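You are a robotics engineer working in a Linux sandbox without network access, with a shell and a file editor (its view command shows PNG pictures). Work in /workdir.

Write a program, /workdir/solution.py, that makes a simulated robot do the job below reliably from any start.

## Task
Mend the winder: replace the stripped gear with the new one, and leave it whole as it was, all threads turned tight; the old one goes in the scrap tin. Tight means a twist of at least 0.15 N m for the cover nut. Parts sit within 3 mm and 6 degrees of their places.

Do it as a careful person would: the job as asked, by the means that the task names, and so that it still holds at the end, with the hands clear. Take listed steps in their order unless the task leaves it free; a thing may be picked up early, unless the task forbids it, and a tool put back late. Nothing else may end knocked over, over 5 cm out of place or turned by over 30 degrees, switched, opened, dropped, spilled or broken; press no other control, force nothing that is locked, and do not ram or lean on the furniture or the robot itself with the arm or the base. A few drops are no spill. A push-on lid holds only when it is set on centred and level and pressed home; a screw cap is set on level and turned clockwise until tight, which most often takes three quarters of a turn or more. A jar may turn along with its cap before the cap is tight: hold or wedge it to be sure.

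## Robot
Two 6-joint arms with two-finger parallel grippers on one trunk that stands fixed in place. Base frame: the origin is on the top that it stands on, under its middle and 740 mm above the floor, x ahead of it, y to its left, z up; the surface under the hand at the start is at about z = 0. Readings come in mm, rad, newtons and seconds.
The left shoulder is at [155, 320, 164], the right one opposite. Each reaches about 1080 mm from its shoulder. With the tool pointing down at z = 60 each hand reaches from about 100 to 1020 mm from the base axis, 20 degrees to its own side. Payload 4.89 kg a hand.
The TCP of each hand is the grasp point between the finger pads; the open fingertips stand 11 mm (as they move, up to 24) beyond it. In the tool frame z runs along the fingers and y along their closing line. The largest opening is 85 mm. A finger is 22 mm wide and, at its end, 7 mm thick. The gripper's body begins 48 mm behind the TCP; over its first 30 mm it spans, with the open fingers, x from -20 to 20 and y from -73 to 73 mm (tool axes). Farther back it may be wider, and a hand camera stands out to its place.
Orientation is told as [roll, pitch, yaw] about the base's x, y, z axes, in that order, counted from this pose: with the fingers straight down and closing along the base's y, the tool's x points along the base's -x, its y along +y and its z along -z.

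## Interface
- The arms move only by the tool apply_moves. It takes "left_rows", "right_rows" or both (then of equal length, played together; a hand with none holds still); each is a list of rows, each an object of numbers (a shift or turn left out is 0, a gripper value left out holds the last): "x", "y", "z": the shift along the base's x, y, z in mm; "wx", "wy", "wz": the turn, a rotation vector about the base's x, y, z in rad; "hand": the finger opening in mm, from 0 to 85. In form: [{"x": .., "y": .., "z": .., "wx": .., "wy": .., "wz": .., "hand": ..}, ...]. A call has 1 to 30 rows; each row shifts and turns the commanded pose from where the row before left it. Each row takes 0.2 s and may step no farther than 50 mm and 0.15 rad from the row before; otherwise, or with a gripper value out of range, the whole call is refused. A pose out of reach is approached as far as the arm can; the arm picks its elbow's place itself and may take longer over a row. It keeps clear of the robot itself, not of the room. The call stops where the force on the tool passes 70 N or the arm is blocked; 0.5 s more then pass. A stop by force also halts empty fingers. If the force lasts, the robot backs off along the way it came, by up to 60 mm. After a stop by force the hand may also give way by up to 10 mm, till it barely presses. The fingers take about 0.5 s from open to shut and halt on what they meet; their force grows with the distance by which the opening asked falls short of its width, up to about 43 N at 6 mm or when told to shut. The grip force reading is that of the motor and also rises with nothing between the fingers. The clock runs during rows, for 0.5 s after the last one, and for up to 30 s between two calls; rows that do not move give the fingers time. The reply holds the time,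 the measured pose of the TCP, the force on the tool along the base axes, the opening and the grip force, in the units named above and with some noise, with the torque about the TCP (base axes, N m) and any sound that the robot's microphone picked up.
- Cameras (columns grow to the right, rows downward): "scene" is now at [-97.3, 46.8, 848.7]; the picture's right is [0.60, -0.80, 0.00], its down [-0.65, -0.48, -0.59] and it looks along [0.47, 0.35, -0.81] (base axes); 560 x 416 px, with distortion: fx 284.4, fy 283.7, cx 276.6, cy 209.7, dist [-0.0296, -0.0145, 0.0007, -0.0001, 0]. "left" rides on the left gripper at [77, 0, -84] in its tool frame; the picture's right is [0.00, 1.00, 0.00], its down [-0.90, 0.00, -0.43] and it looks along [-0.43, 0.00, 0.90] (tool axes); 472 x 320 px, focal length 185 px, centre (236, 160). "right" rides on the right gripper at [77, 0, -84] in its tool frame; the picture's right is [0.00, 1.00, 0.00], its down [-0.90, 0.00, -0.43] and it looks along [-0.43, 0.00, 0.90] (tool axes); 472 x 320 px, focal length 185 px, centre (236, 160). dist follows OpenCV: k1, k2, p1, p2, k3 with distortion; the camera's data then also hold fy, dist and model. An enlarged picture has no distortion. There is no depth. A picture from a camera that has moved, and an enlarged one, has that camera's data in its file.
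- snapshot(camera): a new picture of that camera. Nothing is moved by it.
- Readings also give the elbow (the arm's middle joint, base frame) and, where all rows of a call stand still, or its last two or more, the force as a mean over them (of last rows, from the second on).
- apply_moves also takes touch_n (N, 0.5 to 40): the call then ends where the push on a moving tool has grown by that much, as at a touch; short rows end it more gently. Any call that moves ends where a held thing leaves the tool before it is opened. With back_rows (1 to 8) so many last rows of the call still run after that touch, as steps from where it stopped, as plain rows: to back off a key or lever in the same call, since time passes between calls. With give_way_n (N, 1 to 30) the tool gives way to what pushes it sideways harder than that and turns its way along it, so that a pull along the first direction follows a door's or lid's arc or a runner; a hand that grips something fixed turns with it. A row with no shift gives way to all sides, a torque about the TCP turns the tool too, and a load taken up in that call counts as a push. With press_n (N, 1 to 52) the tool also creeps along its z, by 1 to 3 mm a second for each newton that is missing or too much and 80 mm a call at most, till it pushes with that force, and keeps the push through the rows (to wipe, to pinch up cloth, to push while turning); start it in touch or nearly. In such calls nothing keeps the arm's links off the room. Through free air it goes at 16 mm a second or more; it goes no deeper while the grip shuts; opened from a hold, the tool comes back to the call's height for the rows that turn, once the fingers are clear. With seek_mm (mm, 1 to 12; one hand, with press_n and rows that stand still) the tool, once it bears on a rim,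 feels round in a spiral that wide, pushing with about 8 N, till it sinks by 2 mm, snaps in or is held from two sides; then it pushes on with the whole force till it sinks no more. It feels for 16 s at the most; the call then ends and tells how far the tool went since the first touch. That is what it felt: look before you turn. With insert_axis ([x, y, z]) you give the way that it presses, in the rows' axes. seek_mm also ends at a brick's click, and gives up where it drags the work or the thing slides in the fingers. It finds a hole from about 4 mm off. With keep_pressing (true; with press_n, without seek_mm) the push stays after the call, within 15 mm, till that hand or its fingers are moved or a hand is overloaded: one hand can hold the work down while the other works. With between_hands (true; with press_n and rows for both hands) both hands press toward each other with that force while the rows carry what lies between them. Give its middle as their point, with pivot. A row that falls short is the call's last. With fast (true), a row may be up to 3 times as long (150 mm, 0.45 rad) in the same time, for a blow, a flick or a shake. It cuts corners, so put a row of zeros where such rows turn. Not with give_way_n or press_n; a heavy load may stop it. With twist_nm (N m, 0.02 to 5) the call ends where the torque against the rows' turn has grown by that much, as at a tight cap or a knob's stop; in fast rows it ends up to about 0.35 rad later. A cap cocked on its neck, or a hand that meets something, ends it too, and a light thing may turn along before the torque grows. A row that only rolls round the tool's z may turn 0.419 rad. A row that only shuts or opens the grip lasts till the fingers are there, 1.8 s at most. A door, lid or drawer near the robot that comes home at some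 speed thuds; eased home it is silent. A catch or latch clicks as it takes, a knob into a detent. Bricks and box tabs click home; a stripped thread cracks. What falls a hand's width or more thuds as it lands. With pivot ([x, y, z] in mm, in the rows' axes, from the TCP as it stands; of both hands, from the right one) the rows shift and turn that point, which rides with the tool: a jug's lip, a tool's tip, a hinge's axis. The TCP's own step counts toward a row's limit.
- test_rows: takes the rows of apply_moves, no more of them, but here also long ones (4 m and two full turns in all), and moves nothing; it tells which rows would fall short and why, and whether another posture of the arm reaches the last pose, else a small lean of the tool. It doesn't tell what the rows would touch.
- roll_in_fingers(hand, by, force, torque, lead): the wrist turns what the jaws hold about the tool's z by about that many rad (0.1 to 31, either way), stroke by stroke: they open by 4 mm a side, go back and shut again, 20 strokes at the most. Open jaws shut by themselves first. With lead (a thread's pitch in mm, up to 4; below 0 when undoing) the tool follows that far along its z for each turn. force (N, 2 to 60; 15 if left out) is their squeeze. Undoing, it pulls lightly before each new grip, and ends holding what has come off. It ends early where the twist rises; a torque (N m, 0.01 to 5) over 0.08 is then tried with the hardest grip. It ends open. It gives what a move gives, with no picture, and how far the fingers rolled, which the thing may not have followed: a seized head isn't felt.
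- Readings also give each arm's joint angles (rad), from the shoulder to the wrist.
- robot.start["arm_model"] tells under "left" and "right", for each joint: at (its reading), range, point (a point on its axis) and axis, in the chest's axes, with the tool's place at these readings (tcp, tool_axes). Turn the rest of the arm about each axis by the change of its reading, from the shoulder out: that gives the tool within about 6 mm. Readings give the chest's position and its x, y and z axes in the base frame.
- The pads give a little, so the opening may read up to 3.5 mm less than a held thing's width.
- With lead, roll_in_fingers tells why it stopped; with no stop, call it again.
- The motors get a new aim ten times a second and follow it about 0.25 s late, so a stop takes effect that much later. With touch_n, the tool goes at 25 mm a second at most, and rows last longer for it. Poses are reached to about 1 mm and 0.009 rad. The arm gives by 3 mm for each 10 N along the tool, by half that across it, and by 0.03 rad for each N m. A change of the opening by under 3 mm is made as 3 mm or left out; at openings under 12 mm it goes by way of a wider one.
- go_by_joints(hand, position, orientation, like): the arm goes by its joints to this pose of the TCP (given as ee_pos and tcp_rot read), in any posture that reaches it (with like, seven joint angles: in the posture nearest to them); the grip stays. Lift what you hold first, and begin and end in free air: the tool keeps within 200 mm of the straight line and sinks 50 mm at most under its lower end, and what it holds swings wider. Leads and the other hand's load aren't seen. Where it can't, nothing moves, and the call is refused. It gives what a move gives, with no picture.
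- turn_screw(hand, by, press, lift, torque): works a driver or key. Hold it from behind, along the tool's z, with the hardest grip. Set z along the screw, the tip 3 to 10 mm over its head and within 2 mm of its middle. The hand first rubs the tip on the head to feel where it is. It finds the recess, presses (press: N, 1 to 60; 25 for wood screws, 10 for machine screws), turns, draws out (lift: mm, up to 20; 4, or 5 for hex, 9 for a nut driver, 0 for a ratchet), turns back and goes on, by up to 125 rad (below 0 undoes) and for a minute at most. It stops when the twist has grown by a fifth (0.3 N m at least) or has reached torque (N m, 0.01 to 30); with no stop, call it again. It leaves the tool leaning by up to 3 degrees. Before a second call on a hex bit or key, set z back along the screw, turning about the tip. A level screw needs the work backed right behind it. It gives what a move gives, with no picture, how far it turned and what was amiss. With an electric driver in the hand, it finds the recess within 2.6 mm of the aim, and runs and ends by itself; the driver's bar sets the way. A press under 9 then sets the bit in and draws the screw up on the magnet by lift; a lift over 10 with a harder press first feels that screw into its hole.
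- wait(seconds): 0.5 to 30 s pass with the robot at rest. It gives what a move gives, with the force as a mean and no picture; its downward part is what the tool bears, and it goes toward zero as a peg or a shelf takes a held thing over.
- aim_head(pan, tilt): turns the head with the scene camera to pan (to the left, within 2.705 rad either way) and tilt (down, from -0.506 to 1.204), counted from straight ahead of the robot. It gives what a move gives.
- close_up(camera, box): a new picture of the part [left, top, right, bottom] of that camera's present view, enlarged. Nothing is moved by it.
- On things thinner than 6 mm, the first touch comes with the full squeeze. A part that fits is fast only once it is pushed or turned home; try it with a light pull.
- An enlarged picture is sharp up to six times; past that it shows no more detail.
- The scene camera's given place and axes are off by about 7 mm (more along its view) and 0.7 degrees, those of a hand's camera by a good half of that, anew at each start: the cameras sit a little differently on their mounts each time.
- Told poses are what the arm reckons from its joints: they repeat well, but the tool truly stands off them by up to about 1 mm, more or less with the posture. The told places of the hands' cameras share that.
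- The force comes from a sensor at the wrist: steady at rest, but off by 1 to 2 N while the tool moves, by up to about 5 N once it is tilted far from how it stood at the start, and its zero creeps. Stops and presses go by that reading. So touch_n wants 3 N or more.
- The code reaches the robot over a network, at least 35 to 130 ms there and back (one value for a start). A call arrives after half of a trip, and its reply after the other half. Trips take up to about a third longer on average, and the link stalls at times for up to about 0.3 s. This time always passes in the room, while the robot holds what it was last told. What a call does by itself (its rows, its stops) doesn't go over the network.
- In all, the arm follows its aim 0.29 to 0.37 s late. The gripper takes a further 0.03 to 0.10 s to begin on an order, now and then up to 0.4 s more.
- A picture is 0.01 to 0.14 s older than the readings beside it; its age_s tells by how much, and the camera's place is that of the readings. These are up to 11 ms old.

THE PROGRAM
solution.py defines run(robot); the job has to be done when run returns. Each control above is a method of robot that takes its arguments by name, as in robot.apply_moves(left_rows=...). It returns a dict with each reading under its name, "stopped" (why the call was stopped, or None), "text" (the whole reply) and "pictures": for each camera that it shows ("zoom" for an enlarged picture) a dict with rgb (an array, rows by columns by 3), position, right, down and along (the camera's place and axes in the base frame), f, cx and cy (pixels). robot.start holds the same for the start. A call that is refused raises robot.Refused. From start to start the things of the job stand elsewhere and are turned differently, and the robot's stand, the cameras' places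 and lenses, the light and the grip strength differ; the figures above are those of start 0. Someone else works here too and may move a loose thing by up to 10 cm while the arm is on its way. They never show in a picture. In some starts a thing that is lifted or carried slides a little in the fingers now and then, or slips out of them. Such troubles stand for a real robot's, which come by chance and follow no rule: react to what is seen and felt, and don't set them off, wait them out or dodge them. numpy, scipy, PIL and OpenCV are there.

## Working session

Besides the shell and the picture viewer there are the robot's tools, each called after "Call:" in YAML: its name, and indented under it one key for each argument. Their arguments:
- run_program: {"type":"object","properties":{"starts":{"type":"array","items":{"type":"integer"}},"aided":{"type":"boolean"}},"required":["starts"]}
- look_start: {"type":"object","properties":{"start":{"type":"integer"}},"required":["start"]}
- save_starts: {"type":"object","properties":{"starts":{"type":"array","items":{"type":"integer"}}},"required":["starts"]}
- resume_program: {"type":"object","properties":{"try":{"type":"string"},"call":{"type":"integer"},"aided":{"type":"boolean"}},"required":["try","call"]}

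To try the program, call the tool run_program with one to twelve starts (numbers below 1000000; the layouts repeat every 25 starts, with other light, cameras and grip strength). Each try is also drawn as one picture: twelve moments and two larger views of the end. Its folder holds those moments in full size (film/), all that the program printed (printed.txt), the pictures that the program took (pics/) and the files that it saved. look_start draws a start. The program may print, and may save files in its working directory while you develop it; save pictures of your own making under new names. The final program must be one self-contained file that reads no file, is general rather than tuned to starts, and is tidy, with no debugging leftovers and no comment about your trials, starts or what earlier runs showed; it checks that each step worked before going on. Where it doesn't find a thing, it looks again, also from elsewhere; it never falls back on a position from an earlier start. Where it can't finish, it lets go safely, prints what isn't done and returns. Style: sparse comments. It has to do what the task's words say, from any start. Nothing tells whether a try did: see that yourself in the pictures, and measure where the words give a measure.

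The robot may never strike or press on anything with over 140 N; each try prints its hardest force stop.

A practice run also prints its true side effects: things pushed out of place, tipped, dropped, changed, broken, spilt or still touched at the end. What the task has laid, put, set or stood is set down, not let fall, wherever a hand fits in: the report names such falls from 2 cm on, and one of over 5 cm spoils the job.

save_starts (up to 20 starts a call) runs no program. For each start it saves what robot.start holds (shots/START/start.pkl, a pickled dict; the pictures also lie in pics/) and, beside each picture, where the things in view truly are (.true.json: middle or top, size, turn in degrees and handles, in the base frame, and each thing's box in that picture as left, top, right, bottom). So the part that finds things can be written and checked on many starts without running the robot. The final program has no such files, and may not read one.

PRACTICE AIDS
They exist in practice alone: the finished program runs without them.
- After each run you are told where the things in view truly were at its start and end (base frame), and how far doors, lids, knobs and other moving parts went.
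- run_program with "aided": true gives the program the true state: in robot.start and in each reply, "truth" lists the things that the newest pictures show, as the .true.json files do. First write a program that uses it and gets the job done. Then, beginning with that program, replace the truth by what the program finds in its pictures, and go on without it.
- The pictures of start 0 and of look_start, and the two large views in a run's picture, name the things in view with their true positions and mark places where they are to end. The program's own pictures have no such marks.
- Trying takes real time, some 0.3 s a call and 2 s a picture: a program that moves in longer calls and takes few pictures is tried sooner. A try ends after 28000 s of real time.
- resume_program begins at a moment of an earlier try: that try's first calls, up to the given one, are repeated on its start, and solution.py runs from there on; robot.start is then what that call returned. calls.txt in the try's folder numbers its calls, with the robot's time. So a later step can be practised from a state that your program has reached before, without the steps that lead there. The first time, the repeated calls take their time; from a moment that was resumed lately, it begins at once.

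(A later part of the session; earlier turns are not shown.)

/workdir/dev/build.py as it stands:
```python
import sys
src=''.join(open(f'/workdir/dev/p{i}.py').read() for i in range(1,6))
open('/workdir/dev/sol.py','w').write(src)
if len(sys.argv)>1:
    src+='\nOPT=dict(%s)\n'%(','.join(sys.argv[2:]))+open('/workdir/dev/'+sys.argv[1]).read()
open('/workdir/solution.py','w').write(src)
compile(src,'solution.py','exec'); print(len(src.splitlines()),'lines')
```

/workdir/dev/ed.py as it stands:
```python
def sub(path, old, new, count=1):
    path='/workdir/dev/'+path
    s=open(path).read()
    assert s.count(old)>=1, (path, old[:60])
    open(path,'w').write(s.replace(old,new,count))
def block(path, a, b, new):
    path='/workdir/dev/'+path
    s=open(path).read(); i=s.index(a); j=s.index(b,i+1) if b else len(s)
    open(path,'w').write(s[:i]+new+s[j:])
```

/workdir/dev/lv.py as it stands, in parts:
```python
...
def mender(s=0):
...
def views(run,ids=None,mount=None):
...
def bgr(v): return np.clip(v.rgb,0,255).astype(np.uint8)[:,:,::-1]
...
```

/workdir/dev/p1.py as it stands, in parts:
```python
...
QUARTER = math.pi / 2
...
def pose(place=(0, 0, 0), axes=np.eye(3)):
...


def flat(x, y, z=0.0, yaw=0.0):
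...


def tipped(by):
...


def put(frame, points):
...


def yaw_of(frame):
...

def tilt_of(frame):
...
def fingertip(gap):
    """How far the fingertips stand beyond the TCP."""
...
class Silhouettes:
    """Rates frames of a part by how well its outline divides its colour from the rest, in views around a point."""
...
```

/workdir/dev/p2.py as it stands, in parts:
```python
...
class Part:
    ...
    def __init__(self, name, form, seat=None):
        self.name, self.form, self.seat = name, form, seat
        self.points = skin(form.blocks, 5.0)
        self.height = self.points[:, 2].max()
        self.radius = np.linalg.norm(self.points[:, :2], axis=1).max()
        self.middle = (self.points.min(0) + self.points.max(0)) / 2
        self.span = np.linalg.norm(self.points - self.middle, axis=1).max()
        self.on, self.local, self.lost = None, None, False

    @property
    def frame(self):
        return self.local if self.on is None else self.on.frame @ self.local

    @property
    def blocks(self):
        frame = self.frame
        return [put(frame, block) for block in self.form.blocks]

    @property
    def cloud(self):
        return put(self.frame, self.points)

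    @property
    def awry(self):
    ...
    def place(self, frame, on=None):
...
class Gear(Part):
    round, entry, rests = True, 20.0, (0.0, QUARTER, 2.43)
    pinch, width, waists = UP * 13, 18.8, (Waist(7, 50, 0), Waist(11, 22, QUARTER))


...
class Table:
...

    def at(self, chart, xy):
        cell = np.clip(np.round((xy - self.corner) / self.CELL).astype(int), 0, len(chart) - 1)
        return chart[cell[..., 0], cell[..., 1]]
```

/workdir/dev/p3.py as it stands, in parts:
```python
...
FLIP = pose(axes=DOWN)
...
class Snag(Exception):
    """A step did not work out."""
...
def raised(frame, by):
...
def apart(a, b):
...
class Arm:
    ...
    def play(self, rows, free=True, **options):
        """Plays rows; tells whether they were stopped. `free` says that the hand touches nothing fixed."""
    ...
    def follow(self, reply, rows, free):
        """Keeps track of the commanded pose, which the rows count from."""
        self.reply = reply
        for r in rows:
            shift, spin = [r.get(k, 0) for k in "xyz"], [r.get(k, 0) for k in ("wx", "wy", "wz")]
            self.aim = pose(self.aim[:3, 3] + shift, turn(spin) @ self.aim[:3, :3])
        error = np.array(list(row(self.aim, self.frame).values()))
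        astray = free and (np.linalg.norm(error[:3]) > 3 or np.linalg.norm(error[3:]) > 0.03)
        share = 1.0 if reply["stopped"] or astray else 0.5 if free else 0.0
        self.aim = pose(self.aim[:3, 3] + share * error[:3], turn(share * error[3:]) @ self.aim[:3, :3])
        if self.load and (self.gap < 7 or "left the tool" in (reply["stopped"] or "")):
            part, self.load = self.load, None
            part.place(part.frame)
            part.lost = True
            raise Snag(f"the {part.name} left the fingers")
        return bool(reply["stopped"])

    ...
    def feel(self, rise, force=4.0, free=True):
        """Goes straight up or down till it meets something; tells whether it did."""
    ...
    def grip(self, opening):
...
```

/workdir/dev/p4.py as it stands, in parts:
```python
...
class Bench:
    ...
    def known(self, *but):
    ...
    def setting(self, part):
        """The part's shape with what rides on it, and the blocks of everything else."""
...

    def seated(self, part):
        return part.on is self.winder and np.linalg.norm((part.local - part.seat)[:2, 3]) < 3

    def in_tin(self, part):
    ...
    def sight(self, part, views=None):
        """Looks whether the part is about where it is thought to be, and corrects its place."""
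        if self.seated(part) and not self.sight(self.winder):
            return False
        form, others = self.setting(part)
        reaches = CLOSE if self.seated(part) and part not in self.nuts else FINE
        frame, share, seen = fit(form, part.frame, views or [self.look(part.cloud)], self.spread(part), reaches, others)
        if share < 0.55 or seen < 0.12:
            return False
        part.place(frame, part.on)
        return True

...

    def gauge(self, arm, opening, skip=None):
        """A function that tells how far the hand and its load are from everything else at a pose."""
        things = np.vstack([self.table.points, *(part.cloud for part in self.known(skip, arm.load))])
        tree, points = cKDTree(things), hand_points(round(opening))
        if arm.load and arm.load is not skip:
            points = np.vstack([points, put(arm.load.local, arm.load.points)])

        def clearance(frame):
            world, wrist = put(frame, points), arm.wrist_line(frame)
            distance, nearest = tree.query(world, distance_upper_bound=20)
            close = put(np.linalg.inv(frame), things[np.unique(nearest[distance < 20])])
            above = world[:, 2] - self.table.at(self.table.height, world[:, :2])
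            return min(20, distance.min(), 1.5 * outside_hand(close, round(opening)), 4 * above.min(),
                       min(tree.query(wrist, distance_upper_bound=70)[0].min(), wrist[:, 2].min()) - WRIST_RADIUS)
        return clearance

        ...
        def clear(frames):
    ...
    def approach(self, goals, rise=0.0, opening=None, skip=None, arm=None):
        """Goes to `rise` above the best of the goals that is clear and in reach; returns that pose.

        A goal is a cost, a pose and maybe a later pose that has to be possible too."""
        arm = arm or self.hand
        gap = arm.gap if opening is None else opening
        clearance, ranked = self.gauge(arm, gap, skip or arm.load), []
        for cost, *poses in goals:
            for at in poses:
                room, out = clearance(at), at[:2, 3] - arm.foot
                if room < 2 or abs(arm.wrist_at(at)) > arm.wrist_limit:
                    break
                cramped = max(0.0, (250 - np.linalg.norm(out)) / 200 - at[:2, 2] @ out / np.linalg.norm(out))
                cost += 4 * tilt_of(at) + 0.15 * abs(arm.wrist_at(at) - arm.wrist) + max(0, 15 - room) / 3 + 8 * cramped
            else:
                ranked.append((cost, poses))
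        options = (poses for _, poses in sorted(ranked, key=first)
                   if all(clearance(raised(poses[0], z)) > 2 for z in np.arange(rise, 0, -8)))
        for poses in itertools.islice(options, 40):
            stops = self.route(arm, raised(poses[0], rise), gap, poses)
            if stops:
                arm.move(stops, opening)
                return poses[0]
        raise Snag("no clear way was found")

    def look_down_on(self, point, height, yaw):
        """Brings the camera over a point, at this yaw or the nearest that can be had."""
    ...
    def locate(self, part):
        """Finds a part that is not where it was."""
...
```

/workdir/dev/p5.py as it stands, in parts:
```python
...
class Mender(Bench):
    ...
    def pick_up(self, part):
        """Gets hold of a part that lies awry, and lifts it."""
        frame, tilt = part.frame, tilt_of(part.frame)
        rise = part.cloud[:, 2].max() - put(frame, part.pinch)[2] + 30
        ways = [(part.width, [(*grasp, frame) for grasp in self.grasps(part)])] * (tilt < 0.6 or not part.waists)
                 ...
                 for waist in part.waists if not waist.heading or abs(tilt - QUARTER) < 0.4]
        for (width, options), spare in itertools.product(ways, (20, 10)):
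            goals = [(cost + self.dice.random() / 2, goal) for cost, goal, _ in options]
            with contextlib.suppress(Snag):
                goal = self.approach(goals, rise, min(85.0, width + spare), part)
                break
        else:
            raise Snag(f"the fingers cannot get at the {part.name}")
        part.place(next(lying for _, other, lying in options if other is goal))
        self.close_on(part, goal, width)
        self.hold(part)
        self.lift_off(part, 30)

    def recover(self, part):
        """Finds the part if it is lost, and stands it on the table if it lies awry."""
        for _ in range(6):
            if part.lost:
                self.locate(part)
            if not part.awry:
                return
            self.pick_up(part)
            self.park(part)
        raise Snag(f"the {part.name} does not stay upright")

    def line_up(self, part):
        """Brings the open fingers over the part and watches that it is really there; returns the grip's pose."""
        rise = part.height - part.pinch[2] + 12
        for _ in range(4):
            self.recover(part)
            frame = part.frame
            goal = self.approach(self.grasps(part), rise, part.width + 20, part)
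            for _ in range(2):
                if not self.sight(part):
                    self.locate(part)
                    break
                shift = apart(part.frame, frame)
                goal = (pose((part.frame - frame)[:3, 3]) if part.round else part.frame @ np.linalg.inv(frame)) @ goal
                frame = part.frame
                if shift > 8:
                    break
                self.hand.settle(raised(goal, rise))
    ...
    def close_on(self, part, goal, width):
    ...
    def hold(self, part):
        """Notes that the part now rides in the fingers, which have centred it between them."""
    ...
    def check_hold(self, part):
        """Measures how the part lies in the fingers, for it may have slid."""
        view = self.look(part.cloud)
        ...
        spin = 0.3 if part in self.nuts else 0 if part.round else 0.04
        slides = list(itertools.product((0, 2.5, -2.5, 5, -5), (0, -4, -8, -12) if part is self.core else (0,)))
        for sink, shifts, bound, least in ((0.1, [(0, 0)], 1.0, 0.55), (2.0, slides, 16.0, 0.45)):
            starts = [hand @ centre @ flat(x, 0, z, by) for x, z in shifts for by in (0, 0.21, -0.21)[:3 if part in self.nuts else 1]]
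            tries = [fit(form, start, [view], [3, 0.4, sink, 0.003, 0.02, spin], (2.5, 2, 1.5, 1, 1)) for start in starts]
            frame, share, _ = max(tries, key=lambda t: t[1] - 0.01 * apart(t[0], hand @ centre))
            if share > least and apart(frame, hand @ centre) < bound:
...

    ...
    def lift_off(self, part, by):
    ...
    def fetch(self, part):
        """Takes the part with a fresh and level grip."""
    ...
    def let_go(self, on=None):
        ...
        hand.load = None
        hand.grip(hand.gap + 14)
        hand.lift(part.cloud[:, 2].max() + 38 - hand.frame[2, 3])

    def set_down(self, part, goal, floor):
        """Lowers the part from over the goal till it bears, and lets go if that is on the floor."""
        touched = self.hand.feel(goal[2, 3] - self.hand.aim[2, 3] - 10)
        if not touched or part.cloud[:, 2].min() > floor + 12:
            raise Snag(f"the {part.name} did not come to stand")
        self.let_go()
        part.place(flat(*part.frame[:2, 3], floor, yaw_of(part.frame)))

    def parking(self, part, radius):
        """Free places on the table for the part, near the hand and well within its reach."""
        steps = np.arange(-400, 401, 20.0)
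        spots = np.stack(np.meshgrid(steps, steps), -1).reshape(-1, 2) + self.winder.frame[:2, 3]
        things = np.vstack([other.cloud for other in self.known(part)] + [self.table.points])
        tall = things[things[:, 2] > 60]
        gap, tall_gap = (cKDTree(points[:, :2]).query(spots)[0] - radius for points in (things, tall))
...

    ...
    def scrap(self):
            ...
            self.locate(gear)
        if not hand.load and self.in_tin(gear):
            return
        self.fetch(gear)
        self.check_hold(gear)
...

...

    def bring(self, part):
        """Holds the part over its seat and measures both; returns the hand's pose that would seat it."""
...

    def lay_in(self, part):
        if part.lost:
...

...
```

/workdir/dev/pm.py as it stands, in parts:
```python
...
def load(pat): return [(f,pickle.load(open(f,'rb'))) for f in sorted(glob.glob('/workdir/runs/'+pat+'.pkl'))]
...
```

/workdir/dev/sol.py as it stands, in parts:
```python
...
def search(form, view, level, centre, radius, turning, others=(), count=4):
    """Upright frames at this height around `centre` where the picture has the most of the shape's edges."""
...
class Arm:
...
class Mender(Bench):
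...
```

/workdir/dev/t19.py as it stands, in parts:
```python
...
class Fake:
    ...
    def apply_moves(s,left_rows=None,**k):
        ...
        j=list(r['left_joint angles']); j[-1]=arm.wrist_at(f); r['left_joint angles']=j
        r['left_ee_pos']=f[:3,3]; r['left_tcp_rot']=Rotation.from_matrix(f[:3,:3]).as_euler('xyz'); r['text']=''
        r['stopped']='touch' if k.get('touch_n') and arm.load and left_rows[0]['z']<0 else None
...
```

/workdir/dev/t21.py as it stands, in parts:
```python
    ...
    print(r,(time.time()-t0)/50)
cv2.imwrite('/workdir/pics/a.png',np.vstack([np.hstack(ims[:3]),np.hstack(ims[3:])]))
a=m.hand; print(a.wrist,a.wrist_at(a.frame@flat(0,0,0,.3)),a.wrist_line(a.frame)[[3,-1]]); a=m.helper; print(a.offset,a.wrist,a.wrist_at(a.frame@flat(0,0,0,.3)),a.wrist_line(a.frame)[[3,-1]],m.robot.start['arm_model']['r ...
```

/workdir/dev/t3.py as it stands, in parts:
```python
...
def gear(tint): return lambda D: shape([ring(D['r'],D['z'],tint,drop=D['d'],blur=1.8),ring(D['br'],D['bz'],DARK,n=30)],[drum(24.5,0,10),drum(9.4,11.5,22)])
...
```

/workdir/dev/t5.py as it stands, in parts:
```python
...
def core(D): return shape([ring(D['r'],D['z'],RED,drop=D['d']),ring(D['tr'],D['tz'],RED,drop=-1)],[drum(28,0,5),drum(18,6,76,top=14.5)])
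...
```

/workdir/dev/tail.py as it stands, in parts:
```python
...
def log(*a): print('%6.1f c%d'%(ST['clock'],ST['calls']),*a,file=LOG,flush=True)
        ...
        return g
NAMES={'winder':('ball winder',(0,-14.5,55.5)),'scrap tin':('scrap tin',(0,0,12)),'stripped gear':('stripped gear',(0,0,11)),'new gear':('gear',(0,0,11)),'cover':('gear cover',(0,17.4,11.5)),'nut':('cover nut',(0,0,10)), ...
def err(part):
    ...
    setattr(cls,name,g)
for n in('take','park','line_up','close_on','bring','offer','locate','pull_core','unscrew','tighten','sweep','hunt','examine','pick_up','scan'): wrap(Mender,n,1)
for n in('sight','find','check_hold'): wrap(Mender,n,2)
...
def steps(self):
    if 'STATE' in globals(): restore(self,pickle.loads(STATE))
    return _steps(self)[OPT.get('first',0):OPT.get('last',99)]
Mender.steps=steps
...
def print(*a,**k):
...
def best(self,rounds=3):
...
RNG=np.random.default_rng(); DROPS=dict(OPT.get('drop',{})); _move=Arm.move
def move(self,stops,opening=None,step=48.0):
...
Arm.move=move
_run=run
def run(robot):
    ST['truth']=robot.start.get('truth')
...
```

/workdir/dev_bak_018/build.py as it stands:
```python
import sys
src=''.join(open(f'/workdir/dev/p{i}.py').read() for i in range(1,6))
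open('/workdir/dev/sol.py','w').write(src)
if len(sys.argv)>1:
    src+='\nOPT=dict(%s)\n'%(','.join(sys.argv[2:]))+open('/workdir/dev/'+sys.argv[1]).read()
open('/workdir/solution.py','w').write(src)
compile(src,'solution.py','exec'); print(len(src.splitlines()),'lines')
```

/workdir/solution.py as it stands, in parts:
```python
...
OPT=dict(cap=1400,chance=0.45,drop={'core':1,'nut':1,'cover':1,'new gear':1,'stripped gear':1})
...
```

```bash
cd /workdir; sed -n '/^def likeness/,$p' dev/p1.py
```

```text
def likeness(view, colour):
    """From 1, where the picture is within one of the colour's bounds of (brightness, redness, blueness), to -1."""
    level = np.log(view.soft + 6)
    tone = np.dstack([level.mean(2), level[..., 0] - level[..., 1], level[..., 2] - level[..., 1]])
    margins = [np.minimum(tone - low, high - tone) / np.float32([0.2, 0.03, 0.03]) for low, high in np.float32(colour)]
    return np.clip(np.min(margins, 3).max(0), -1, 1)


def blobs(part, views, others, centre, cell=5.0):
    """Points where the views agree on a patch of the part's colour and size, the clearest first."""
    steps, levels = np.arange(-520, 521, cell), np.arange(10.0, 100, 12)
    grid = np.stack(np.meshgrid(centre[0] + steps, centre[1] + steps, levels, indexing="ij"), -1)
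    marks, size = np.zeros(grid.shape[:3], np.float32), 0.7 * part.span / cell
    closed = [cv2.morphologyEx(likeness(view, part.colour), cv2.MORPH_CLOSE, np.ones((5, 5))) for view in views]
    roofs = [view.roof_with(others) for view in views]
    for k, z in enumerate(levels):
        total = count = 0
        for view, like, roof in zip(views, closed, roofs):
            uv = view.project(grid[:, :, k])
            shown = sample(roof, uv, 999) < z
            total, count = total + shown * (sample(like, uv) + 1), count + shown
        plan = np.float32(total / np.maximum(count, 2))
        marks[..., k] = cv2.GaussianBlur(plan, (0, 0), 0.5 * size) - cv2.GaussianBlur(plan, (0, 0), 1.3 * size)
    found = []
    while marks.max() > 0.3 and len(found) < 10:
        found.append(grid[np.unravel_index(np.argmax(marks), marks.shape)])
        marks[np.linalg.norm(grid[..., :2] - found[-1][:2], axis=3) < part.span + 8] = 0
    return found


class Silhouettes:
    """Rates frames of a part by how well its outline divides its colour from the rest, in views around a point."""

    SIZE = 144

    def __init__(self, part, views, others, point):
        self.part, self.point, self.patches, self.dice = part, point, [], np.random.default_rng(0)
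        self.corners = np.vstack(part.form.blocks)
        plans = [cv2.convexHull(np.float32(block[:, :2])) for block in others]
        self.propped = any(cv2.pointPolygonTest(plan, tuple(point[:2]), True) > -part.span for plan in plans)
        for view in views:
            scale = self.SIZE / (3 * part.span + 20) * ((point - view.place) @ view.axes[:, 2]) / view.f[0]
            shift = self.SIZE / 2 - scale * view.project(point)
            uv = (np.stack(np.meshgrid(*[np.arange(self.SIZE)] * 2), -1) - shift) / scale
            shown = sample(view.roof_with(others), uv, 999) < point[2]
            if scale > 0 and shown[36:-36, 36:-36].mean() > 0.5:
                self.patches.append((view, scale, shift, sample(likeness(view, part.colour), uv) * shown))

    def rate(self, frame):
        marks = []
        for view, scale, shift, like in self.patches:
            def corners(points):
                return np.int32(8 * (view.project(put(frame, points)) * scale + shift))
            inside = np.zeros(like.shape, np.uint8)
            for block in self.part.form.blocks:
                cv2.fillConvexPoly(inside, cv2.convexHull(corners(block)), 1, shift=3)
            from_above = (view.place - frame[:3, 3]) @ frame[:3, 2] > 0
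            for hole in self.part.form.holes:
                if from_above == (hole[0, 2] > 0):
                    cv2.fillConvexPoly(inside, corners(hole), 0, shift=3)
            rim = cv2.dilate(inside, np.ones((9, 9))) - inside
            marks.append(cv2.mean(like, inside)[0] - cv2.mean(like, rim)[0])
        return sum(marks) / 2 / max(len(marks), 2)

    def rested(self, frame):
        """The frame set on the table, unless it is well above it and something else may bear the part."""
        lowest = put(frame, self.corners)[:, 2].min()
        return pose(UP * (max(0, 12 - lowest) if self.propped and lowest > 6 else -lowest)) @ frame

    def polish(self, frame, leaning, sizes):
        """Shifts and turns the frame by ever smaller steps while that helps; returns the mark, the frame, `leaning`."""
        mark, free = self.rate(frame), np.array([1, 1, 1, leaning, leaning, 1])
        for size in sizes:
            for _ in range(10):
                before, ways = mark, np.linalg.qr(self.dice.normal(size=(6, 6)))[0] * free
                for step in np.vstack([ways, -ways]) * size:
                    middle = put(frame, self.part.middle)
                    trial = self.rested(pose(middle + step[:3] * self.part.span, turn(step[3:] * 3)) @ pose(-middle) @ frame)
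                    mark, frame = max((mark, frame), (self.rate(trial), trial), key=first)
                if mark == before:
                    break
        return mark - 0.04 * leaning, frame, leaning

    def best(self, rounds=3):
        """The best mark and frame: at rest on the table or, near other things, also on them or leaning."""
        part, tries = self.part, []
        high = max(self.point[2], 20 + part.height / 2)
        for tilt, (z, leaning) in itertools.product(part.rests, [(0, False)] + [(high, False), (high, True)] * self.propped):
            for yaw in np.arange(1 if part.round and math.sin(tilt) < 0.1 else 8) * math.pi / 4:
                tries.append((0, self.rested(flat(*self.point[:2], z, yaw) @ tipped(tilt) @ pose(-part.middle)), leaning))
        for count, sizes in ((None, (0.15,)), (10, (0.1, 0.05, 0.03)), (5, (0.05, 0.03, 0.015, 0.007)))[:rounds]:
            tries = sorted((self.polish(*one[1:], sizes) for one in tries[:count]), key=first, reverse=True)
        return tries[0][:2]
```

```bash
cd /workdir; for s in 46 38; do f=runs/019_start$s/log.txt; echo == $s; grep -n "stuck" $f | cut -c1-30 | tr '\n' ' '; n=$(grep -n "is stuck" $f | head -1 | cut -d: -f1); echo; sed -n "$((n-11)),$((n))p" $f | grep -v "view\|  test\| > \|sil 2" | cut -c1-230; done; echo; grep -B3 "is stuck" runs/019_start46/log.txt | grep "touch_n': 8" | cut -c1-220; echo == 31;  grep -B1 "met something" runs/019_start31/log.txt | grep " mv" | cut -c1-200; grep "examine core" runs/019_start31/log.txt | grep "<" | cut -c1-140
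```

```text
== 46
96:  96.6 c72 SNAG Setback: th 130: 137.7 c100 SNAG Setback:  164: 178.2 c128 SNAG Setback:  198: 221.5 c156 SNAG Setback:  232: 265.2 c184 SNAG Setback:  
  83.0 c65   < hunt core True at [279.9 178.4  47.3] y-0 t1 ERR [ 0.6  0.5 -0.8] true y-24 t0  
  83.0 c65   < locate core  at [279.9 178.4  47.3] y-0 t1 ERR [ 0.6  0.5 -0.8] true y-24 t0  
  86.7 c67       mv l 5  p [279.4, 178.5, 176.6] [0.01, -0.003, -1.576] F [-0.1, 1.0, 0.4] Mz 0.0 g 53.2  
  91.4 c68       mv l 20 {'touch_n': 5} p [279.9, 179.0, 98.4] [0.01, -0.004, -1.578] F [-0.1, 0.9, 0.9] Mz 0.03 g 53.2  
  93.0 c69       mv l 1  p [279.6, 178.9, 98.5] [0.01, -0.005, -1.578] F [-0.4, 0.7, 0.8] Mz 0.01 g 33.2  
  93.0 c69   < close_on core  at [279.9 178.4  47.3] y-0 t1 ERR [ 0.6  0.5 -0.8] true y-24 t0  
  94.1 c70       mv l 8 {'touch_n': 8} p [279.4, 178.9, 100.1] [0.01, -0.005, -1.578] F [-0.5, 0.3, 0.3] Mz 0.01 g 33.2  row 3 (left hand): the force on the tool changed by as much as w 
  95.2 c71       mv l 1  p [279.4, 178.9, 100.1] [0.01, -0.005, -1.578] F [-0.2, 0.4, 0.0] Mz 0.01 g 47.5  
  96.6 c72       mv l 4  p [279.2, 179.0, 163.0] [0.01, -0.005, -1.578] F [-0.4, 0.4, -0.3] Mz -0.01 g 47.5  
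  96.6 c72 SNAG Setback: the core is stuck.
== 38
179: 172.3 c137 SNAG Setback:  
 164.6 c131     < sight nut True at [363.2 200.6  48. ] y-0 t0 ERR [-0.8  0.6 -0. ] true y0 t0 [(0.82, 1.0)] 
 165.6 c132       mv l 1  p [363.1, 200.6, 103.3] [0.0, 0.0, 3.138] F [-0.2, 0.2, 0.5] Mz -0.01 g 46.0  
 165.6 c132   < line_up nut  at [363.2 200.6  48. ] y-0 t0 ERR [-0.8  0.6 -0. ] true y0 t0  
 167.6 c133       mv l 7 {'touch_n': 5} p [363.1, 200.8, 76.2] [0.0, -0.002, 3.138] F [-0.2, 0.1, 0.8] Mz 0.0 g 46.0  
 168.9 c134       mv l 1  p [363.0, 199.9, 76.4] [0.0, 0.0, 3.138] F [1.0, -2.4, 0.7] Mz -0.04 g 26.9  
 168.9 c134   < close_on nut  at [363.2 200.6  48. ] y-0 t0 ERR [-0.8  0.6 -0. ] true y0 t0  
 170.0 c135       mv l 5 {'touch_n': 8} p [363.0, 200.0, 76.4] [0.0, -0.002, 3.138] F [-0.4, -0.3, 0.5] Mz -0.04 g 26.9  row 2 (left hand): the force on the tool changed by as much as w 
 171.1 c136       mv l 1  p [363.0, 200.0, 76.3] [0.0, -0.002, 3.138] F [-0.1, 0.0, 0.5] Mz -0.01 g 41.0  
 172.3 c137       mv l 3  p [363.0, 200.2, 106.9] [0.0, -0.002, 3.138] F [0.3, 0.3, 0.2] Mz -0.03 g 41.0  
 172.3 c137 SNAG Setback: the nut is stuck.

  94.1 c70       mv l 8 {'touch_n': 8} p [279.4, 178.9, 100.1] [0.01, -0.005, -1.578] F [-0.5, 0.3, 0.3] Mz 0.01 g 33.2  row 3 (left hand): the force on the tool changed by as much as w 
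 135.2 c98       mv l 8 {'touch_n': 8} p [278.3, 179.0, 101.0] [-0.006, 0.147, -1.681] F [-0.3, 0.3, 0.0] Mz 0.0 g 31.9  row 3 (left hand): the force on the tool changed by as much as w 
 175.7 c126       mv l 8 {'touch_n': 8} p [278.6, 178.8, 101.3] [-0.005, 0.002, -1.581] F [-1.0, 0.3, -0.5] Mz 0.01 g 32.8  row 3 (left hand): the force on the tool changed by as much as w 
 219.0 c154       mv l 8 {'touch_n': 8} p [278.3, 180.6, 100.4] [-0.002, 0.011, -1.526] F [-0.3, 0.2, -0.2] Mz 0.0 g 32.8  row 3 (left hand): the force on the tool changed by as much as w 
 262.7 c182       mv l 8 {'touch_n': 8} p [277.8, 180.1, 103.2] [0.009, 0.157, -1.649] F [-0.9, 0.6, 2.7] Mz 0.02 g 32.3  row 3 (left hand): the force on the tool changed by as much as w 
== 31
 101.1 c68       mv l 14 {'touch_n': 5} p [370.0, 307.3, 48.7] [-0.447, 0.684, -2.112] F [2.8, -2.0, -0.9] Mz 0.39 g 52.5  row 14 (left hand): the force on the tool changed by as much as  
 141.3 c92       mv l 14 {'touch_n': 5} p [370.7, 308.2, 49.0] [-0.448, 0.686, -2.105] F [1.8, -2.5, 0.3] Mz 0.27 g 52.5  row 14 (left hand): the force on the tool changed by as much as  
 181.3 c116       mv l 14 {'touch_n': 5} p [371.4, 307.1, 48.8] [-0.45, 0.682, -2.101] F [1.9, -1.8, -1.3] Mz 0.28 g 52.5  row 14 (left hand): the force on the tool changed by as much as  
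 222.3 c140       mv l 14 {'touch_n': 5} p [371.1, 307.8, 48.9] [-0.449, 0.686, -2.108] F [2.8, -2.3, -0.9] Mz 0.36 g 52.5  row 14 (left hand): the force on the tool changed by as much as  
  92.1 c65   < examine core True at [377.1 357.6  27.3] y-23 t82 ERR [-0.3 -0.3  0.8] true y51 t82  
 132.5 c89   < examine core True at [377.3 358.   27.3] y-91 t83 ERR [-0.1  0.   0.2] true y51 t82  
 172.5 c113   < examine core True at [377.1 357.7  27.6] y-130 t83 ERR [-0.2 -0.3  0.4] true y52 t82  
 214.3 c137   < examine core True at [377.1 357.7  27.7] y-128 t83 ERR [-0.2 -0.3  0.6] true y52 t82  
 255.2 c161   < examine core True at [377.7 357.5  27.7] y-107 t83 ERR [-0.  -0.4  0.6] true y52 t82  
 301.7 c190   < examine core True at [430.6 480.5   0. ] y-110 t0 ERR [0.6 0.5 0. ] true y15 t0  
```

```bash
cd /workdir; f=runs/019_start38/log.txt; sed -n "138,200p" $f | grep -v "view\|  test\| > \|sil 2\| mv " | cut -c1-170; grep -B6 "hand.*85\|Refused\|out of range\|opening" $f | grep SNAG | cut -c1-200 | head -3
```

```text
 148.5 c115     < sight winder True at [307.2 196.8  -0. ] y-0 t0 ERR [-2.9 -2.7  0.5] true y0 t0 [(0.65, 0.29)] 
 158.8 c124       sil 3 0.93 [430. 540.  38.] t0 n 3
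 158.8 c124   < examine core True at [430.5 540.1   0. ] y-54 t0 ERR [-0.5  0.1  0. ] true y140 t0  
 158.8 c124   < hunt core True at [430.5 540.1   0. ] y-54 t0 ERR [-0.5  0.1  0. ] true y140 t0  
 158.8 c124   < locate core  at [430.5 540.1   0. ] y-54 t0 ERR [-0.5  0.1  0. ] true y140 t0  
 158.8 c124 STEP 2 clear_away real 605
 162.4 c127     < sight winder True at [304.1 201.5   0. ] y-0 t0 ERR [-6.   2.   0.5] true y0 t0 [(0.71, 0.49)] 
 162.4 c128     < sight nut True at [362.7 200.6  48. ] y-0 t0 ERR [-1.3  0.6 -0. ] true y0 t0 [(0.81, 1.0), (0.71, 0.49)] 
 164.6 c131     < sight nut True at [363.2 200.6  48. ] y-0 t0 ERR [-0.8  0.6 -0. ] true y0 t0 [(0.82, 1.0)] 
 165.6 c132   < line_up nut  at [363.2 200.6  48. ] y-0 t0 ERR [-0.8  0.6 -0. ] true y0 t0  
 168.9 c134   < close_on nut  at [363.2 200.6  48. ] y-0 t0 ERR [-0.8  0.6 -0. ] true y0 t0  
 172.3 c137 SNAG Setback: the nut is stuck.
 190.3 c149     < sight winder True at [309.5 200.7  -0. ] y-0 t0 ERR [-0.5  1.2  0.5] true y0 t0 [(0.76, 0.7)] 
```

```bash
cd /workdir; python3 - <<'E'
import glob,re,numpy as np
rows=[]
for f in sorted(glob.glob('runs/01[689]_*/log.txt')):
    v=None
    for l in open(f):
        m=re.search(r'view (\d+)',l)
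        if m: v=int(m.group(1))
        if '< sight winder' in l and 'ERR' in l:
            e=np.array(re.search(r'ERR \[([^\]]*)\]',l).group(1).split(),float); s=re.search(r'\[\(([\d.]+), ([\d.]+)\)',l)
            rows.append((f.split('/')[1],v,'True' in l,np.hypot(*e[:2]),float(s.group(1)),float(s.group(2))))
print(len(rows))
E=np.array([r[3] for r in rows if r[2]]); print(np.percentile(E,[50,90,95,99,100]))
S=np.array([r[4] for r in rows if r[2]]); print(np.percentile(S,[0,1,5,10,25,50]))
for r in rows:
    if not r[2] or r[3]>2.2: print(r[0],r[1],r[2],'%.1f'%r[3],r[4:])
E
sed -n '/^def match/,/^def likeness/p' dev/p1.py
```

```text
746
[0.80622577 1.3892444  1.51324213 2.5        6.32455532]
[0.55 0.59 0.66 0.72 0.85 0.94]
018_start50 22 False 0.3 (0.41, 0.48)
018_start50 28 False 0.3 (0.41, 0.48)
018_start50 34 False 0.3 (0.4, 0.48)
018_start50 40 False 0.3 (0.38, 0.47)
018_start50 46 False 0.3 (0.39, 0.48)
018_start50 52 False 0.3 (0.42, 0.48)
018_start50 58 False 0.3 (0.36, 0.43)
018_start50 64 False 0.3 (0.55, 0.39)
018_start51 22 False 0.6 (0.34, 0.41)
018_start51 33 False 0.5 (0.52, 0.66)
018_start53 22 False 1.4 (0.49, 0.53)
018_start53 39 False 0.8 (0.51, 0.56)
018_start56 9 True 2.7 (0.99, 0.47)
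018_start56 11 True 2.5 (0.99, 0.47)
018_start56 16 False 2.5 (0.33, 0.4)
018_start56 22 False 2.5 (0.46, 0.34)
018_start56 28 False 2.5 (0.46, 0.34)
018_start56 32 True 2.6 (0.97, 0.42)
018_start56 34 True 2.5 (0.97, 0.41)
018_start56 39 True 2.5 (0.6, 0.65)
018_start58 28 False 0.6 (0.44, 0.24)
018_start62 16 False 0.9 (0.43, 0.55)
018_start62 29 False 1.3 (0.43, 0.57)
018_start68 16 False 1.7 (0.46, 0.66)
018_start68 22 False 1.7 (0.48, 0.51)
018_start68 28 False 1.7 (0.42, 0.56)
018_start68 34 False 1.7 (0.37, 0.51)
018_start68 40 False 1.7 (0.39, 0.51)
018_start68 46 False 1.7 (0.41, 0.51)
018_start68 52 False 1.7 (0.39, 0.51)
018_start68 58 False 1.7 (0.41, 0.58)
018_start68 64 False 1.7 (0.47, 0.59)
018_start68 70 False 1.7 (0.47, 0.59)
018_start68 76 False 1.7 (0.4, 0.57)
018_start68 82 False 1.7 (0.36, 0.56)
018_start68 88 False 1.7 (0.39, 0.56)
018_start68 94 False 1.7 (0.37, 0.56)
018_start68 100 False 1.7 (0.36, 0.56)
018_start68 106 False 1.7 (0.37, 0.56)
018_start68 112 False 1.7 (0.41, 0.56)
018_start68 118 False 1.7 (0.38, 0.56)
018_start68 124 False 1.7 (0.39, 0.56)
018_start68 130 False 1.7 (0.38, 0.56)
018_start68 136 False 1.7 (0.39, 0.56)
018_start68 142 False 1.7 (0.39, 0.56)
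019_start29 39 False 0.5 (0.48, 0.6)
019_start31 16 False 0.8 (0.45, 0.41)
019_start31 46 False 1.2 (0.42, 0.35)
019_start31 69 False 0.5 (0.52, 0.6)
019_start38 22 True 4.0 (0.65, 0.29)
019_start38 26 True 6.3 (0.71, 0.49)
019_start38 48 False 1.3 (0.54, 0.31)
019_start38 54 False 1.3 (0.42, 0.36)
019_start38 71 False 0.9 (0.46, 0.62)
019_start44 43 False 0.8 (0.51, 0.77)
019_start45 39 False 0.3 (0.54, 0.67)
019_start45 62 False 0.7 (0.53, 0.65)
019_start45 108 False 70.9 (0.02, 0.18)
019_start46 71 True 2.5 (0.6, 0.54)
019_start47 16 False 0.1 (0.52, 0.5)
019_start47 22 False 0.1 (0.35, 0.4)
019_start47 28 False 0.1 (0.36, 0.29)
019_start47 74 False 0.6 (0.53, 0.6)
019_start47 97 True 2.6 (0.59, 0.47)
def match(model, frame, view, roof, reach):
    """Looks across each model edge for the picture's edge: points, slopes, misses (mm), weights, in sight, px per mm."""
    points, uv, across, scale, usable = outline(model, frame, view)
    blur = model[:, 10] * scale
    wide = blur > 0
    span = np.maximum(reach * scale, 2.0)
    step = np.maximum(np.maximum(span / 12, 0.5), blur / 4)
    offsets = step[:, None] * np.arange(-16, 17)
    probe = uv[:, None] + offsets[..., None] * across[:, None]
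    side = (across[:, ::-1] * (-1, 1) * np.maximum(blur / 2, 0.5)[:, None])[:, None]
    colour = np.mean([sample(view.soft, probe + k * side) for k in (-2, -1, 0, 1, 2)], 0)
    profile = np.einsum("nkc,nc->nk", colour, model[:, 6:9]).astype(np.float32)
    if wide.any():
        profile[wide] = cv2.GaussianBlur(profile[wide], (0, 1), 3)
    level = put(frame, model[:, :3])[:, 2:] - 1
    beside = uv[:, None] + ((2 + scale * 0.7 + blur)[:, None] * (-1, 0, 1))[..., None] * across[:, None]
    usable &= (sample(roof, beside, 999) < level).all(1)
    clear = sample(roof, probe, 999) < level
    fall, offsets = profile[:, :-2] - profile[:, 2:], offsets[:, 2:-2]
    peak = fall[:, 1:-1] >= np.maximum(fall[:, :-2], fall[:, 2:])
    peak &= (np.abs(offsets) <= span[:, None]) & clear[:, :-4] & clear[:, 4:]
    best = np.argmax(np.where(peak, fall[:, 1:-1] * (1 - 0.4 * (offsets / span[:, None]) ** 2), -1), 1)
    i = np.arange(len(uv))
    a, b, c = fall[i, best], fall[i, best + 1], fall[i, best + 2]
    shift = offsets[i, best] + step * np.clip(0.5 * (a - c) / np.minimum(a - 2 * b + c, -1e-6), -1, 1)
    strength = peak[i, best] * b / np.where(wide, 0.6, np.minimum(2 * step, 2.5))
    q = (points - view.place) @ view.axes
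    slope = np.column_stack([across, -np.sum(across * q[:, :2], 1) / np.maximum(q[:, 2], 1)]) @ view.axes.T
    weight = usable * (strength > 2) * np.minimum(strength / 8, 1) * np.minimum(scale / 1.5, 1) ** 2 / (1 + model[:, 10])
    return points, slope, shift / scale, weight, usable, scale


def fit(form, frame, views, spread, reaches, others=(), mount=None):
    """Moves the frame within `spread` (mm and rad, own axes), and the camera mount if given, till the edges agree.

    Returns the frame, the share of the edges in sight that were found, and the share that is in sight."""
    moved = np.zeros(12) if mount is None else np.r_[np.zeros(6), mount]
    prior = 1 / np.maximum(np.r_[spread, MOUNT_SPREAD * (mount is not None)], 1e-6) ** 2
    for reach in reaches:
        rows, blocks = [], [put(frame, block) for block in form.blocks] + list(others)
        for view in views:
            sights = [(form.edges, frame, view.roof_with(blocks), 1)]
            if mount is not None:
                sights.append((pad_edges(view.gap), view.tool @ PAD_FRAME, view.open, 0))
            for model, at, roof, own in sights:
                points, slope, miss, weight, usable, scale = match(model, at, view, roof, reach)
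                of_frame = np.hstack([slope @ at[:3, :3], np.cross(points - at[:3, 3], slope) @ at[:3, :3]])
                of_camera = -np.hstack([np.cross(points - view.place, slope) @ view.axes, slope @ view.axes])
                rows.append((np.hstack([of_frame * own, of_camera]), miss, weight, usable, scale))
        slopes, miss, weight, seen, scale = map(np.concatenate, zip(*rows))
        step = np.zeros(12)
        for width in (reach, reach / 2, reach / 3, reach / 4):
            w = weight / (1 + ((miss - slopes @ step) / width) ** 2) ** 2 / max(0.7, reach / 3) ** 2
            step = np.linalg.solve((slopes.T * w) @ slopes + np.diag(prior), (slopes.T * w) @ miss - prior * moved)
        moved += step
        frame = frame @ pose(step[:3], turn(step[3:6]))
        if mount is not None:
            mount[:] = moved[6:]
            for view in views:
                view.remount(mount)
    found = (weight > 0) & (np.abs(miss - slopes @ step) < np.maximum(0.6 * reaches[-1], 0.6 / scale))
    return frame, found.sum() / max(seen.sum(), 1), seen.mean()


# Finding a part that may lie any way up, by its colour and its outline

def likeness(view, colour):
```

```bash
cd /workdir; rm -rf dev_bak_019; mkdir dev_bak_019; cp dev/p?.py dev/tail.py dev_bak_019/; cd dev; python3 - <<'E'
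from ed import *
# parts
sub('p2.py','''        self.on, self.local, self.lost = None, None, False
''','''        self.on, self.local, self.lost, self.fallen, self.misses = None, None, False, False, []
''')
sub('p2.py','''    @property
    def awry(self):''','''    @property
    def slack(self):
        """How much higher it is carried, since it may sink in the fingers."""
        return 0.6 * (self.height - self.pinch[2])

    @property
    def awry(self):''')
sub('p2.py','(0.0, QUARTER, 2.43)','(0.0, QUARTER, 2.43, math.pi)')
sub('p2.py','''    def at(self, chart, xy):
        cell = np.clip(np.round((xy - self.corner) / self.CELL).astype(int), 0, len(chart) - 1)
        return chart[cell[..., 0], cell[..., 1]]''','''    def at(self, chart, xy):
        cell = np.clip(np.round((xy - self.corner) / self.CELL).astype(int), 0, len(chart) - 1)
        return chart[cell[..., 0], cell[..., 1]]

    def rule_out(self, xy):
        i, j = (xy - self.corner) / self.CELL
        cv2.circle(self.room, (int(j), int(i)), 14, 0.0, -1)''')
sub('p1.py','''        return mark - 0.04 * leaning, frame, leaning''','''        misses = sum(miss[:3, 2] @ frame[:3, 2] > 0.85 and np.linalg.norm((miss - frame)[:3, 3]) < 20 for miss in self.part.misses)
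        return mark - 0.04 * leaning - 0.08 * min(misses, 2), frame, leaning''')
sub('p3.py','''            part.lost = True
''','''            part.lost = part.fallen = True
''')
# bench
sub('p4.py','''    def seated(self, part):
        return part.on is self.winder and np.linalg.norm((part.local - part.seat)[:2, 3]) < 3
''','''    def seated(self, part):
        return part.on is self.winder
''')
sub('p4.py','''        if share < 0.55 or seen < 0.12:
            return False''','''        if share < (0.8 if part is self.winder and apart(frame, part.frame) > 1.5 else 0.55) or seen < 0.12:
            return False''')
sub('p4.py','''            if stops:
                arm.move(stops, opening)
                return poses[0]''','''            if stops:
                slack = arm.load.slack if arm.load else 0.0
                arm.move([raised(stop, slack) for stop in (arm.aim, *stops)], opening)
                if slack:
                    arm.feel(-slack)
                return poses[0]''')
sub('p4.py','''    def gauge(self, arm, opening, skip=None):
        """A function that tells how far the hand and its load are from everything else at a pose."""
        things = np.vstack([self.table.points, *(part.cloud for part in self.known(skip, arm.load))])
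''','''    def things(self, *but):
        return np.vstack([self.table.points, *(part.cloud for part in self.known(*but))])

    def gauge(self, arm, opening, skip=None):
        """A function that tells how far the hand and its load are from everything else at a pose."""
        things = self.things(skip, arm.load)
''')
# job
block('p5.py','''        for (width, options), spare in itertools.product(ways, (20, 10)):''','''    def recover(self''','''        for (width, options), spare in itertools.product(ways, (20, 10)):
            goals = [(cost + self.dice.random() * (0.5 + 4 * len(part.misses)), goal) for cost, goal, _ in options]
            with contextlib.suppress(Snag):
                goal = self.approach(goals, rise, min(85.0, width + spare), part)
                break
        else:
            self.nudge(part)
            raise Snag(f"the fingers could not get at the {part.name}")
        part.place(next(lying for _, other, lying in options if other is goal))
        part.misses.append(frame)
        self.close_on(part, goal, width)
        self.hold(part)
        if self.hand.feel(10, 8):
            self.drag(part, 14)
        self.lift_off(part, 20)
        part.misses.clear()

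    def drag(self, part, by):
        """Moves the hand level, away from whatever stands closest beside the part."""
        cloud, things = part.cloud, self.things(part)
        things = things[things[:, 2] > cloud[:, 2].min() + 4]
        distance = cKDTree(cloud).query(things)[0]
        away = np.exp((distance.min() - distance) / 4) @ (cloud.mean(0) - things)[:, :2]
        x, y = away / np.linalg.norm(away) * by / 7
        self.hand.play([{"x": x, "y": y}] * 7, free=False, touch_n=10)

    def nudge(self, part):
        """Draws a part that is hemmed in toward the open, with the shut fingertips on its top."""
        cloud = part.cloud
        top = cloud[cloud[:, 2] > cloud[:, 2].max() - 2].mean(0)
        goals = [(self.dice.random(), flat(*top, yaw) @ tipped(lean) @ flat(0, 0, fingertip(0)))
                 for yaw in np.arange(12) * math.pi / 6 for lean in (0.0, 0.4, -0.4)]
        self.approach(goals, 12, 0, part)
        if self.hand.feel(-20):
            self.hand.play([{"z": -1.5}], free=False)
            self.drag(part, 35)
        part.lost = True

''')
sub('p5.py','''(0, -4, -8, -12) if part is self.core else (0,)))
        for sink, shifts, bound, least in ((0.1, [(0, 0)], 1.0, 0.55), (2.0, slides, 16.0, 0.45)):''','''-np.arange(0, part.slack * 1.3 if part is self.core else 1, 4)))
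        for sink, shifts, bound, least in ((0.1, [(0, 0)], 1.0, 0.55), (2.0, slides, part.slack + 11, 0.45)):''')
sub('p5.py','''            frame, share, _ = max(tries, key=lambda t: t[1] - 0.01 * apart(t[0], hand @ centre))''','''            frame, share, _ = max(tries, key=lambda t: t[1] - 0.01 * min(10, apart(t[0], hand @ centre)))''')
sub('p5.py','hand.grip(hand.gap + 14)','hand.grip(min(85.0, hand.gap + 14))')
block('p5.py','''    def set_down(self''','''    def parking(self''','''    def set_down(self, part, goal, floor):
        """Lowers the part from over the goal till it bears, and lets go if that is on the floor."""
        touched, limit = self.hand.feel(goal[2, 3] - self.hand.aim[2, 3] - 10), floor + 12
        if part.cloud[:, 2].min() > limit and not self.check_hold(part):
            limit += part.slack
        if not touched or part.cloud[:, 2].min() > limit:
            self.table.rule_out(part.frame[:2, 3])
            raise Snag(f"the {part.name} did not come to stand")
        self.let_go()
        part.place(flat(*part.frame[:2, 3], floor, yaw_of(part.frame)))
        part.fallen = False

''')
sub('p5.py','''        things = np.vstack([other.cloud for other in self.known(part)] + [self.table.points])
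''','''        things = self.things(part)
''')
sub('p5.py','''        if not hand.load and self.in_tin(gear):
            return
''','''        if not hand.load and self.in_tin(gear) and not gear.fallen:
            return
        gear.fallen = False
''')
block('p5.py','''    def bring(self''','''    def lay_in(self''','''    def hover(self, part):
        """Holds the part over the winder, as it is seen to stand; returns the seat, turned to suit the hand."""
        winder = self.winder
        for _ in range(4):
            turns = np.arange(-5, 7) * math.pi / 6 if part.round else [0.0]
            usual = QUARTER + yaw_of(part.local) if part.round and part is not self.core else 0.0
            seats = [part.seat @ flat(0, 0, 0, usual + by) for by in turns]
            goals = [winder.frame @ seat @ np.linalg.inv(part.local) for seat in seats]
            goal = self.approach(zip(np.abs(turns) * (6.0 if part is self.core else 0.5), goals), part.entry + 10)
            before = winder.frame
            if not self.sight(winder):
                self.locate(winder)
            elif apart(before, winder.frame) < 5:
                return winder.frame @ next(seat for seat, other in zip(seats, goals) if other is goal)
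        raise Snag("the winder did not stay put")

    def bring(self, part):
        """Holds the part over its seat, with a new grip if the first is in doubt; returns the hand's pose that seats it."""
        for _ in range(2):
            self.fetch(part)
            seat = self.hover(part)
            if self.check_hold(part):
                break
        return seat @ np.linalg.inv(part.local)

''')
E
python3 build.py; python3 - <<'E'
from lv import *
# the slid core
for run,ids in (('019_start45',[108,111]),('016_start33',None)):
    for v in views(run,ids):
        d=v.d
        if d.get('held')!=7 or (d['part']!=7 and not ids): continue
        m=mender(); m.look=lambda p=None:v; core=m.core; hand=v.tool@FLIP
        m.hand.reply=dict(m.hand.reply); m.hand.reply['left_ee_pos']=hand[:3,3]; m.hand.reply['left_tcp_rot']=Rotation.from_matrix(hand[:3,:3]).as_euler('xyz')
        core.place(d['frames'][7],m.hand); b=core.local.copy(); t=time.time(); r=m.check_hold(core)
        tr=[t['centre'] for t in d['truth'] if t['name']=='winding core']
        print(v.tag,r,(core.local-b)[:3,3].round(1),(put(core.frame,(0,0,39))-tr[0]).round(1) if tr else '','%.1fs'%(time.time()-t))
# flipped gear
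for ids in ([31,32,33],):
    vs=[v for v in views('019_start33') if 'spot' in v.tag][:3]; print([v.tag for v in vs])
    m=mender()
    for p,f in zip(m.parts,vs[0].d['frames']): p.local=f
    m.old.local=flat(0,0); m.old.lost=True; others=m.setting(m.old)[1]
    for k in range(3):
        mark,fr=Silhouettes(m.old,vs,others,np.array([272.,317,38])).best(); print('%.2f'%mark,put(fr,m.old.middle).round(1),np.degrees(tilt_of(fr)).round()); m.old.misses.append(fr)
E
```

```text
1642 lines
45:108_winder False [0. 0. 0.] [ 2.2  2.2 23. ] 0.3s
45:111_core False [0. 0. 0.] [ 5.1  7.4 20.7] 0.5s
33:013_core True [-0.1  0.1  0. ] [ 0.2 -0.7  0.6] 0.0s
33:071_core True [-0.4 -0.1 -7.2] [-0.2 -0.2  1.8] 0.5s
33:073_core True [-0.7  0.2 -7.1] [-0.5  0.5  1.5] 0.4s
33:075_core True [ 0.1  0.2 -7.6] [-0.5 -0.2  1.2] 0.4s
33:077_core True [-0.4  0.4 -8. ] [0.4 0.1 0.7] 0.4s
['33:023_spot', '33:024_spot', '33:025_spot']
0.00 [272. 317.  11.] 0.0
0.00 [272. 317.  38.] 0.0
0.00 [272. 317.  25.] 90.0
```

```bash
cd /workdir; grep "c18[89]\|c19[0-4]" runs/019_start33/log.txt | grep view | tr '\n' ' '; cd dev; python3 - <<'E'
from lv import *
import re
ids=[int(re.search(r'view (\d+)',l).group(1)) for l in open('/workdir/runs/019_start33/log.txt') if re.search(r'c(18[89]|19[0-4]) +view',l)]
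vs=views('019_start33',ids); print([v.tag for v in vs])
m=mender()
for p,f in zip(m.parts,vs[0].d['frames']): p.local=f
m.old.local=flat(0,0); m.old.lost=True; others=m.setting(m.old)[1]
for k in range(4):
    mark,fr=Silhouettes(m.old,vs,others,np.array([272.,317,38])).best(); print('%.2f'%mark,put(fr,m.old.middle).round(1),np.degrees(tilt_of(fr)).round()); m.old.misses.append(fr)
cv2.imwrite('/workdir/pics/a.png',np.hstack([bgr(v) for v in vs]))
E
```

```text
 299.4 c188     view 46  301.8 c191     view 47  306.9 c194     view 48 ['33:046_spot', '33:047_spot', '33:048_spot']
0.82 [272.7 317.   29.6] 180.0
0.79 [272.7 317.2  40.2] 0.0
0.74 [272.9 317.   29.7] 180.0
0.72 [272.5 317.1  40.5] 0.0
```

View /workdir/pics/a.png

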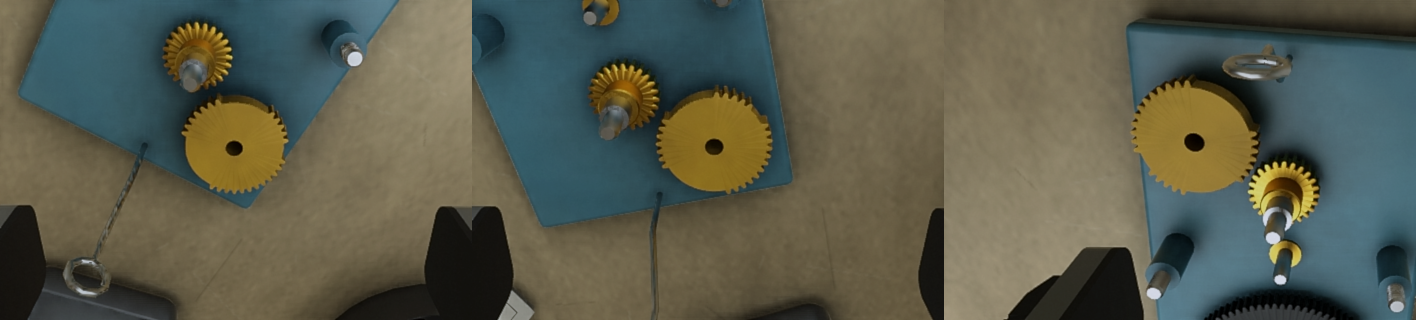

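```bash
cd /workdir/dev; python3 - <<'E'
from ed import *
sub('tail.py',"""    return _steps(self)[OPT.get('first',0):OPT.get('last',99)]""","""    if 'only' in OPT: return [_steps(self)[k] for k in OPT['only']]
    return _steps(self)[OPT.get('first',0):OPT.get('last',99)]""")
sub('tail.py',"'pick_up','scan')","'pick_up','scan','nudge','drag','set_down')")
sub('tail.py',"""_run=run
""","""_close=Mender.close_on; _hold=Mender.hold; _push=Arm.push; _pick=Mender.pick_up
SL=dict(slide=RNG.random()<OPT.get('slide',0),nosnap=RNG.random()<OPT.get('nosnap',0),nudge=RNG.random()<OPT.get('nudge',0),by=0)
def close_on(self,part,goal,width):
    if SL['slide'] and part is self.core and part.on is None and not part.awry:
        SL['slide']=False; SL['by']=RNG.uniform(8,26); log('SLIDE',SL['by']); goal=raised(goal,SL['by']); width-=SL['by']*.11
    return _close(self,part,goal,width)
def hold(self,part):
    _hold(self,part); part.local[2,3]+=SL['by']; SL['by']=0
def push(self,force,steps,step):
    if force==34 and SL['nosnap']: SL['nosnap']=False; log('NOSNAP'); force=9
    return _push(self,force,steps,step)
def pick_up(self,part):
    if SL['nudge']: SL['nudge']=False; log('NUDGE'); self.nudge(part); raise Snag('nudged')
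    return _pick(self,part)
Mender.close_on=close_on; Mender.hold=hold; Arm.push=push; Mender.pick_up=pick_up
_run=run
""")
E
python3 build.py tail.py "only=[0,1,2,9,10,11]" slide=.6 nosnap=.5 nudge=.8 chance=1 far=.6 "drop={'nut':1}" cap=900; python3 t19.py "(5,6)" 2>&1 | tail -5 | cut -c1-200
```

```text
1759 lines
65:5 err [-0.4 -0.5 -0.8] t90/90 awry 1 pick lean 0 place lean 40 tilt 50 grip [ -3.    0.  -19.8] 11s 3s
66:5 err [0.2 0.5 0. ] t180/180 awry 1 pick lean 60 place lean 30 tilt 90 grip [  5.4  -0.  -21.3] 11s 1s
68:5 err [0.6 1.8 0.5] t90/90 awry 1 pick lean 52 place lean 38 tilt 0 grip [ -1.9  -0.  -22.2] 7s 1s
68:6 err [0.6 1.1 0.4] t50/47 awry 1 pick lean 26 place lean 24 tilt 0 grip [ -1.2  -0.  -22.5] 6s 1s
70:5 err [0.3 1.  0.5] t90/90 awry 1 pick lean 34 place lean 56 tilt 0 grip [  2.5   0.  -21.5] 6s 1s
```

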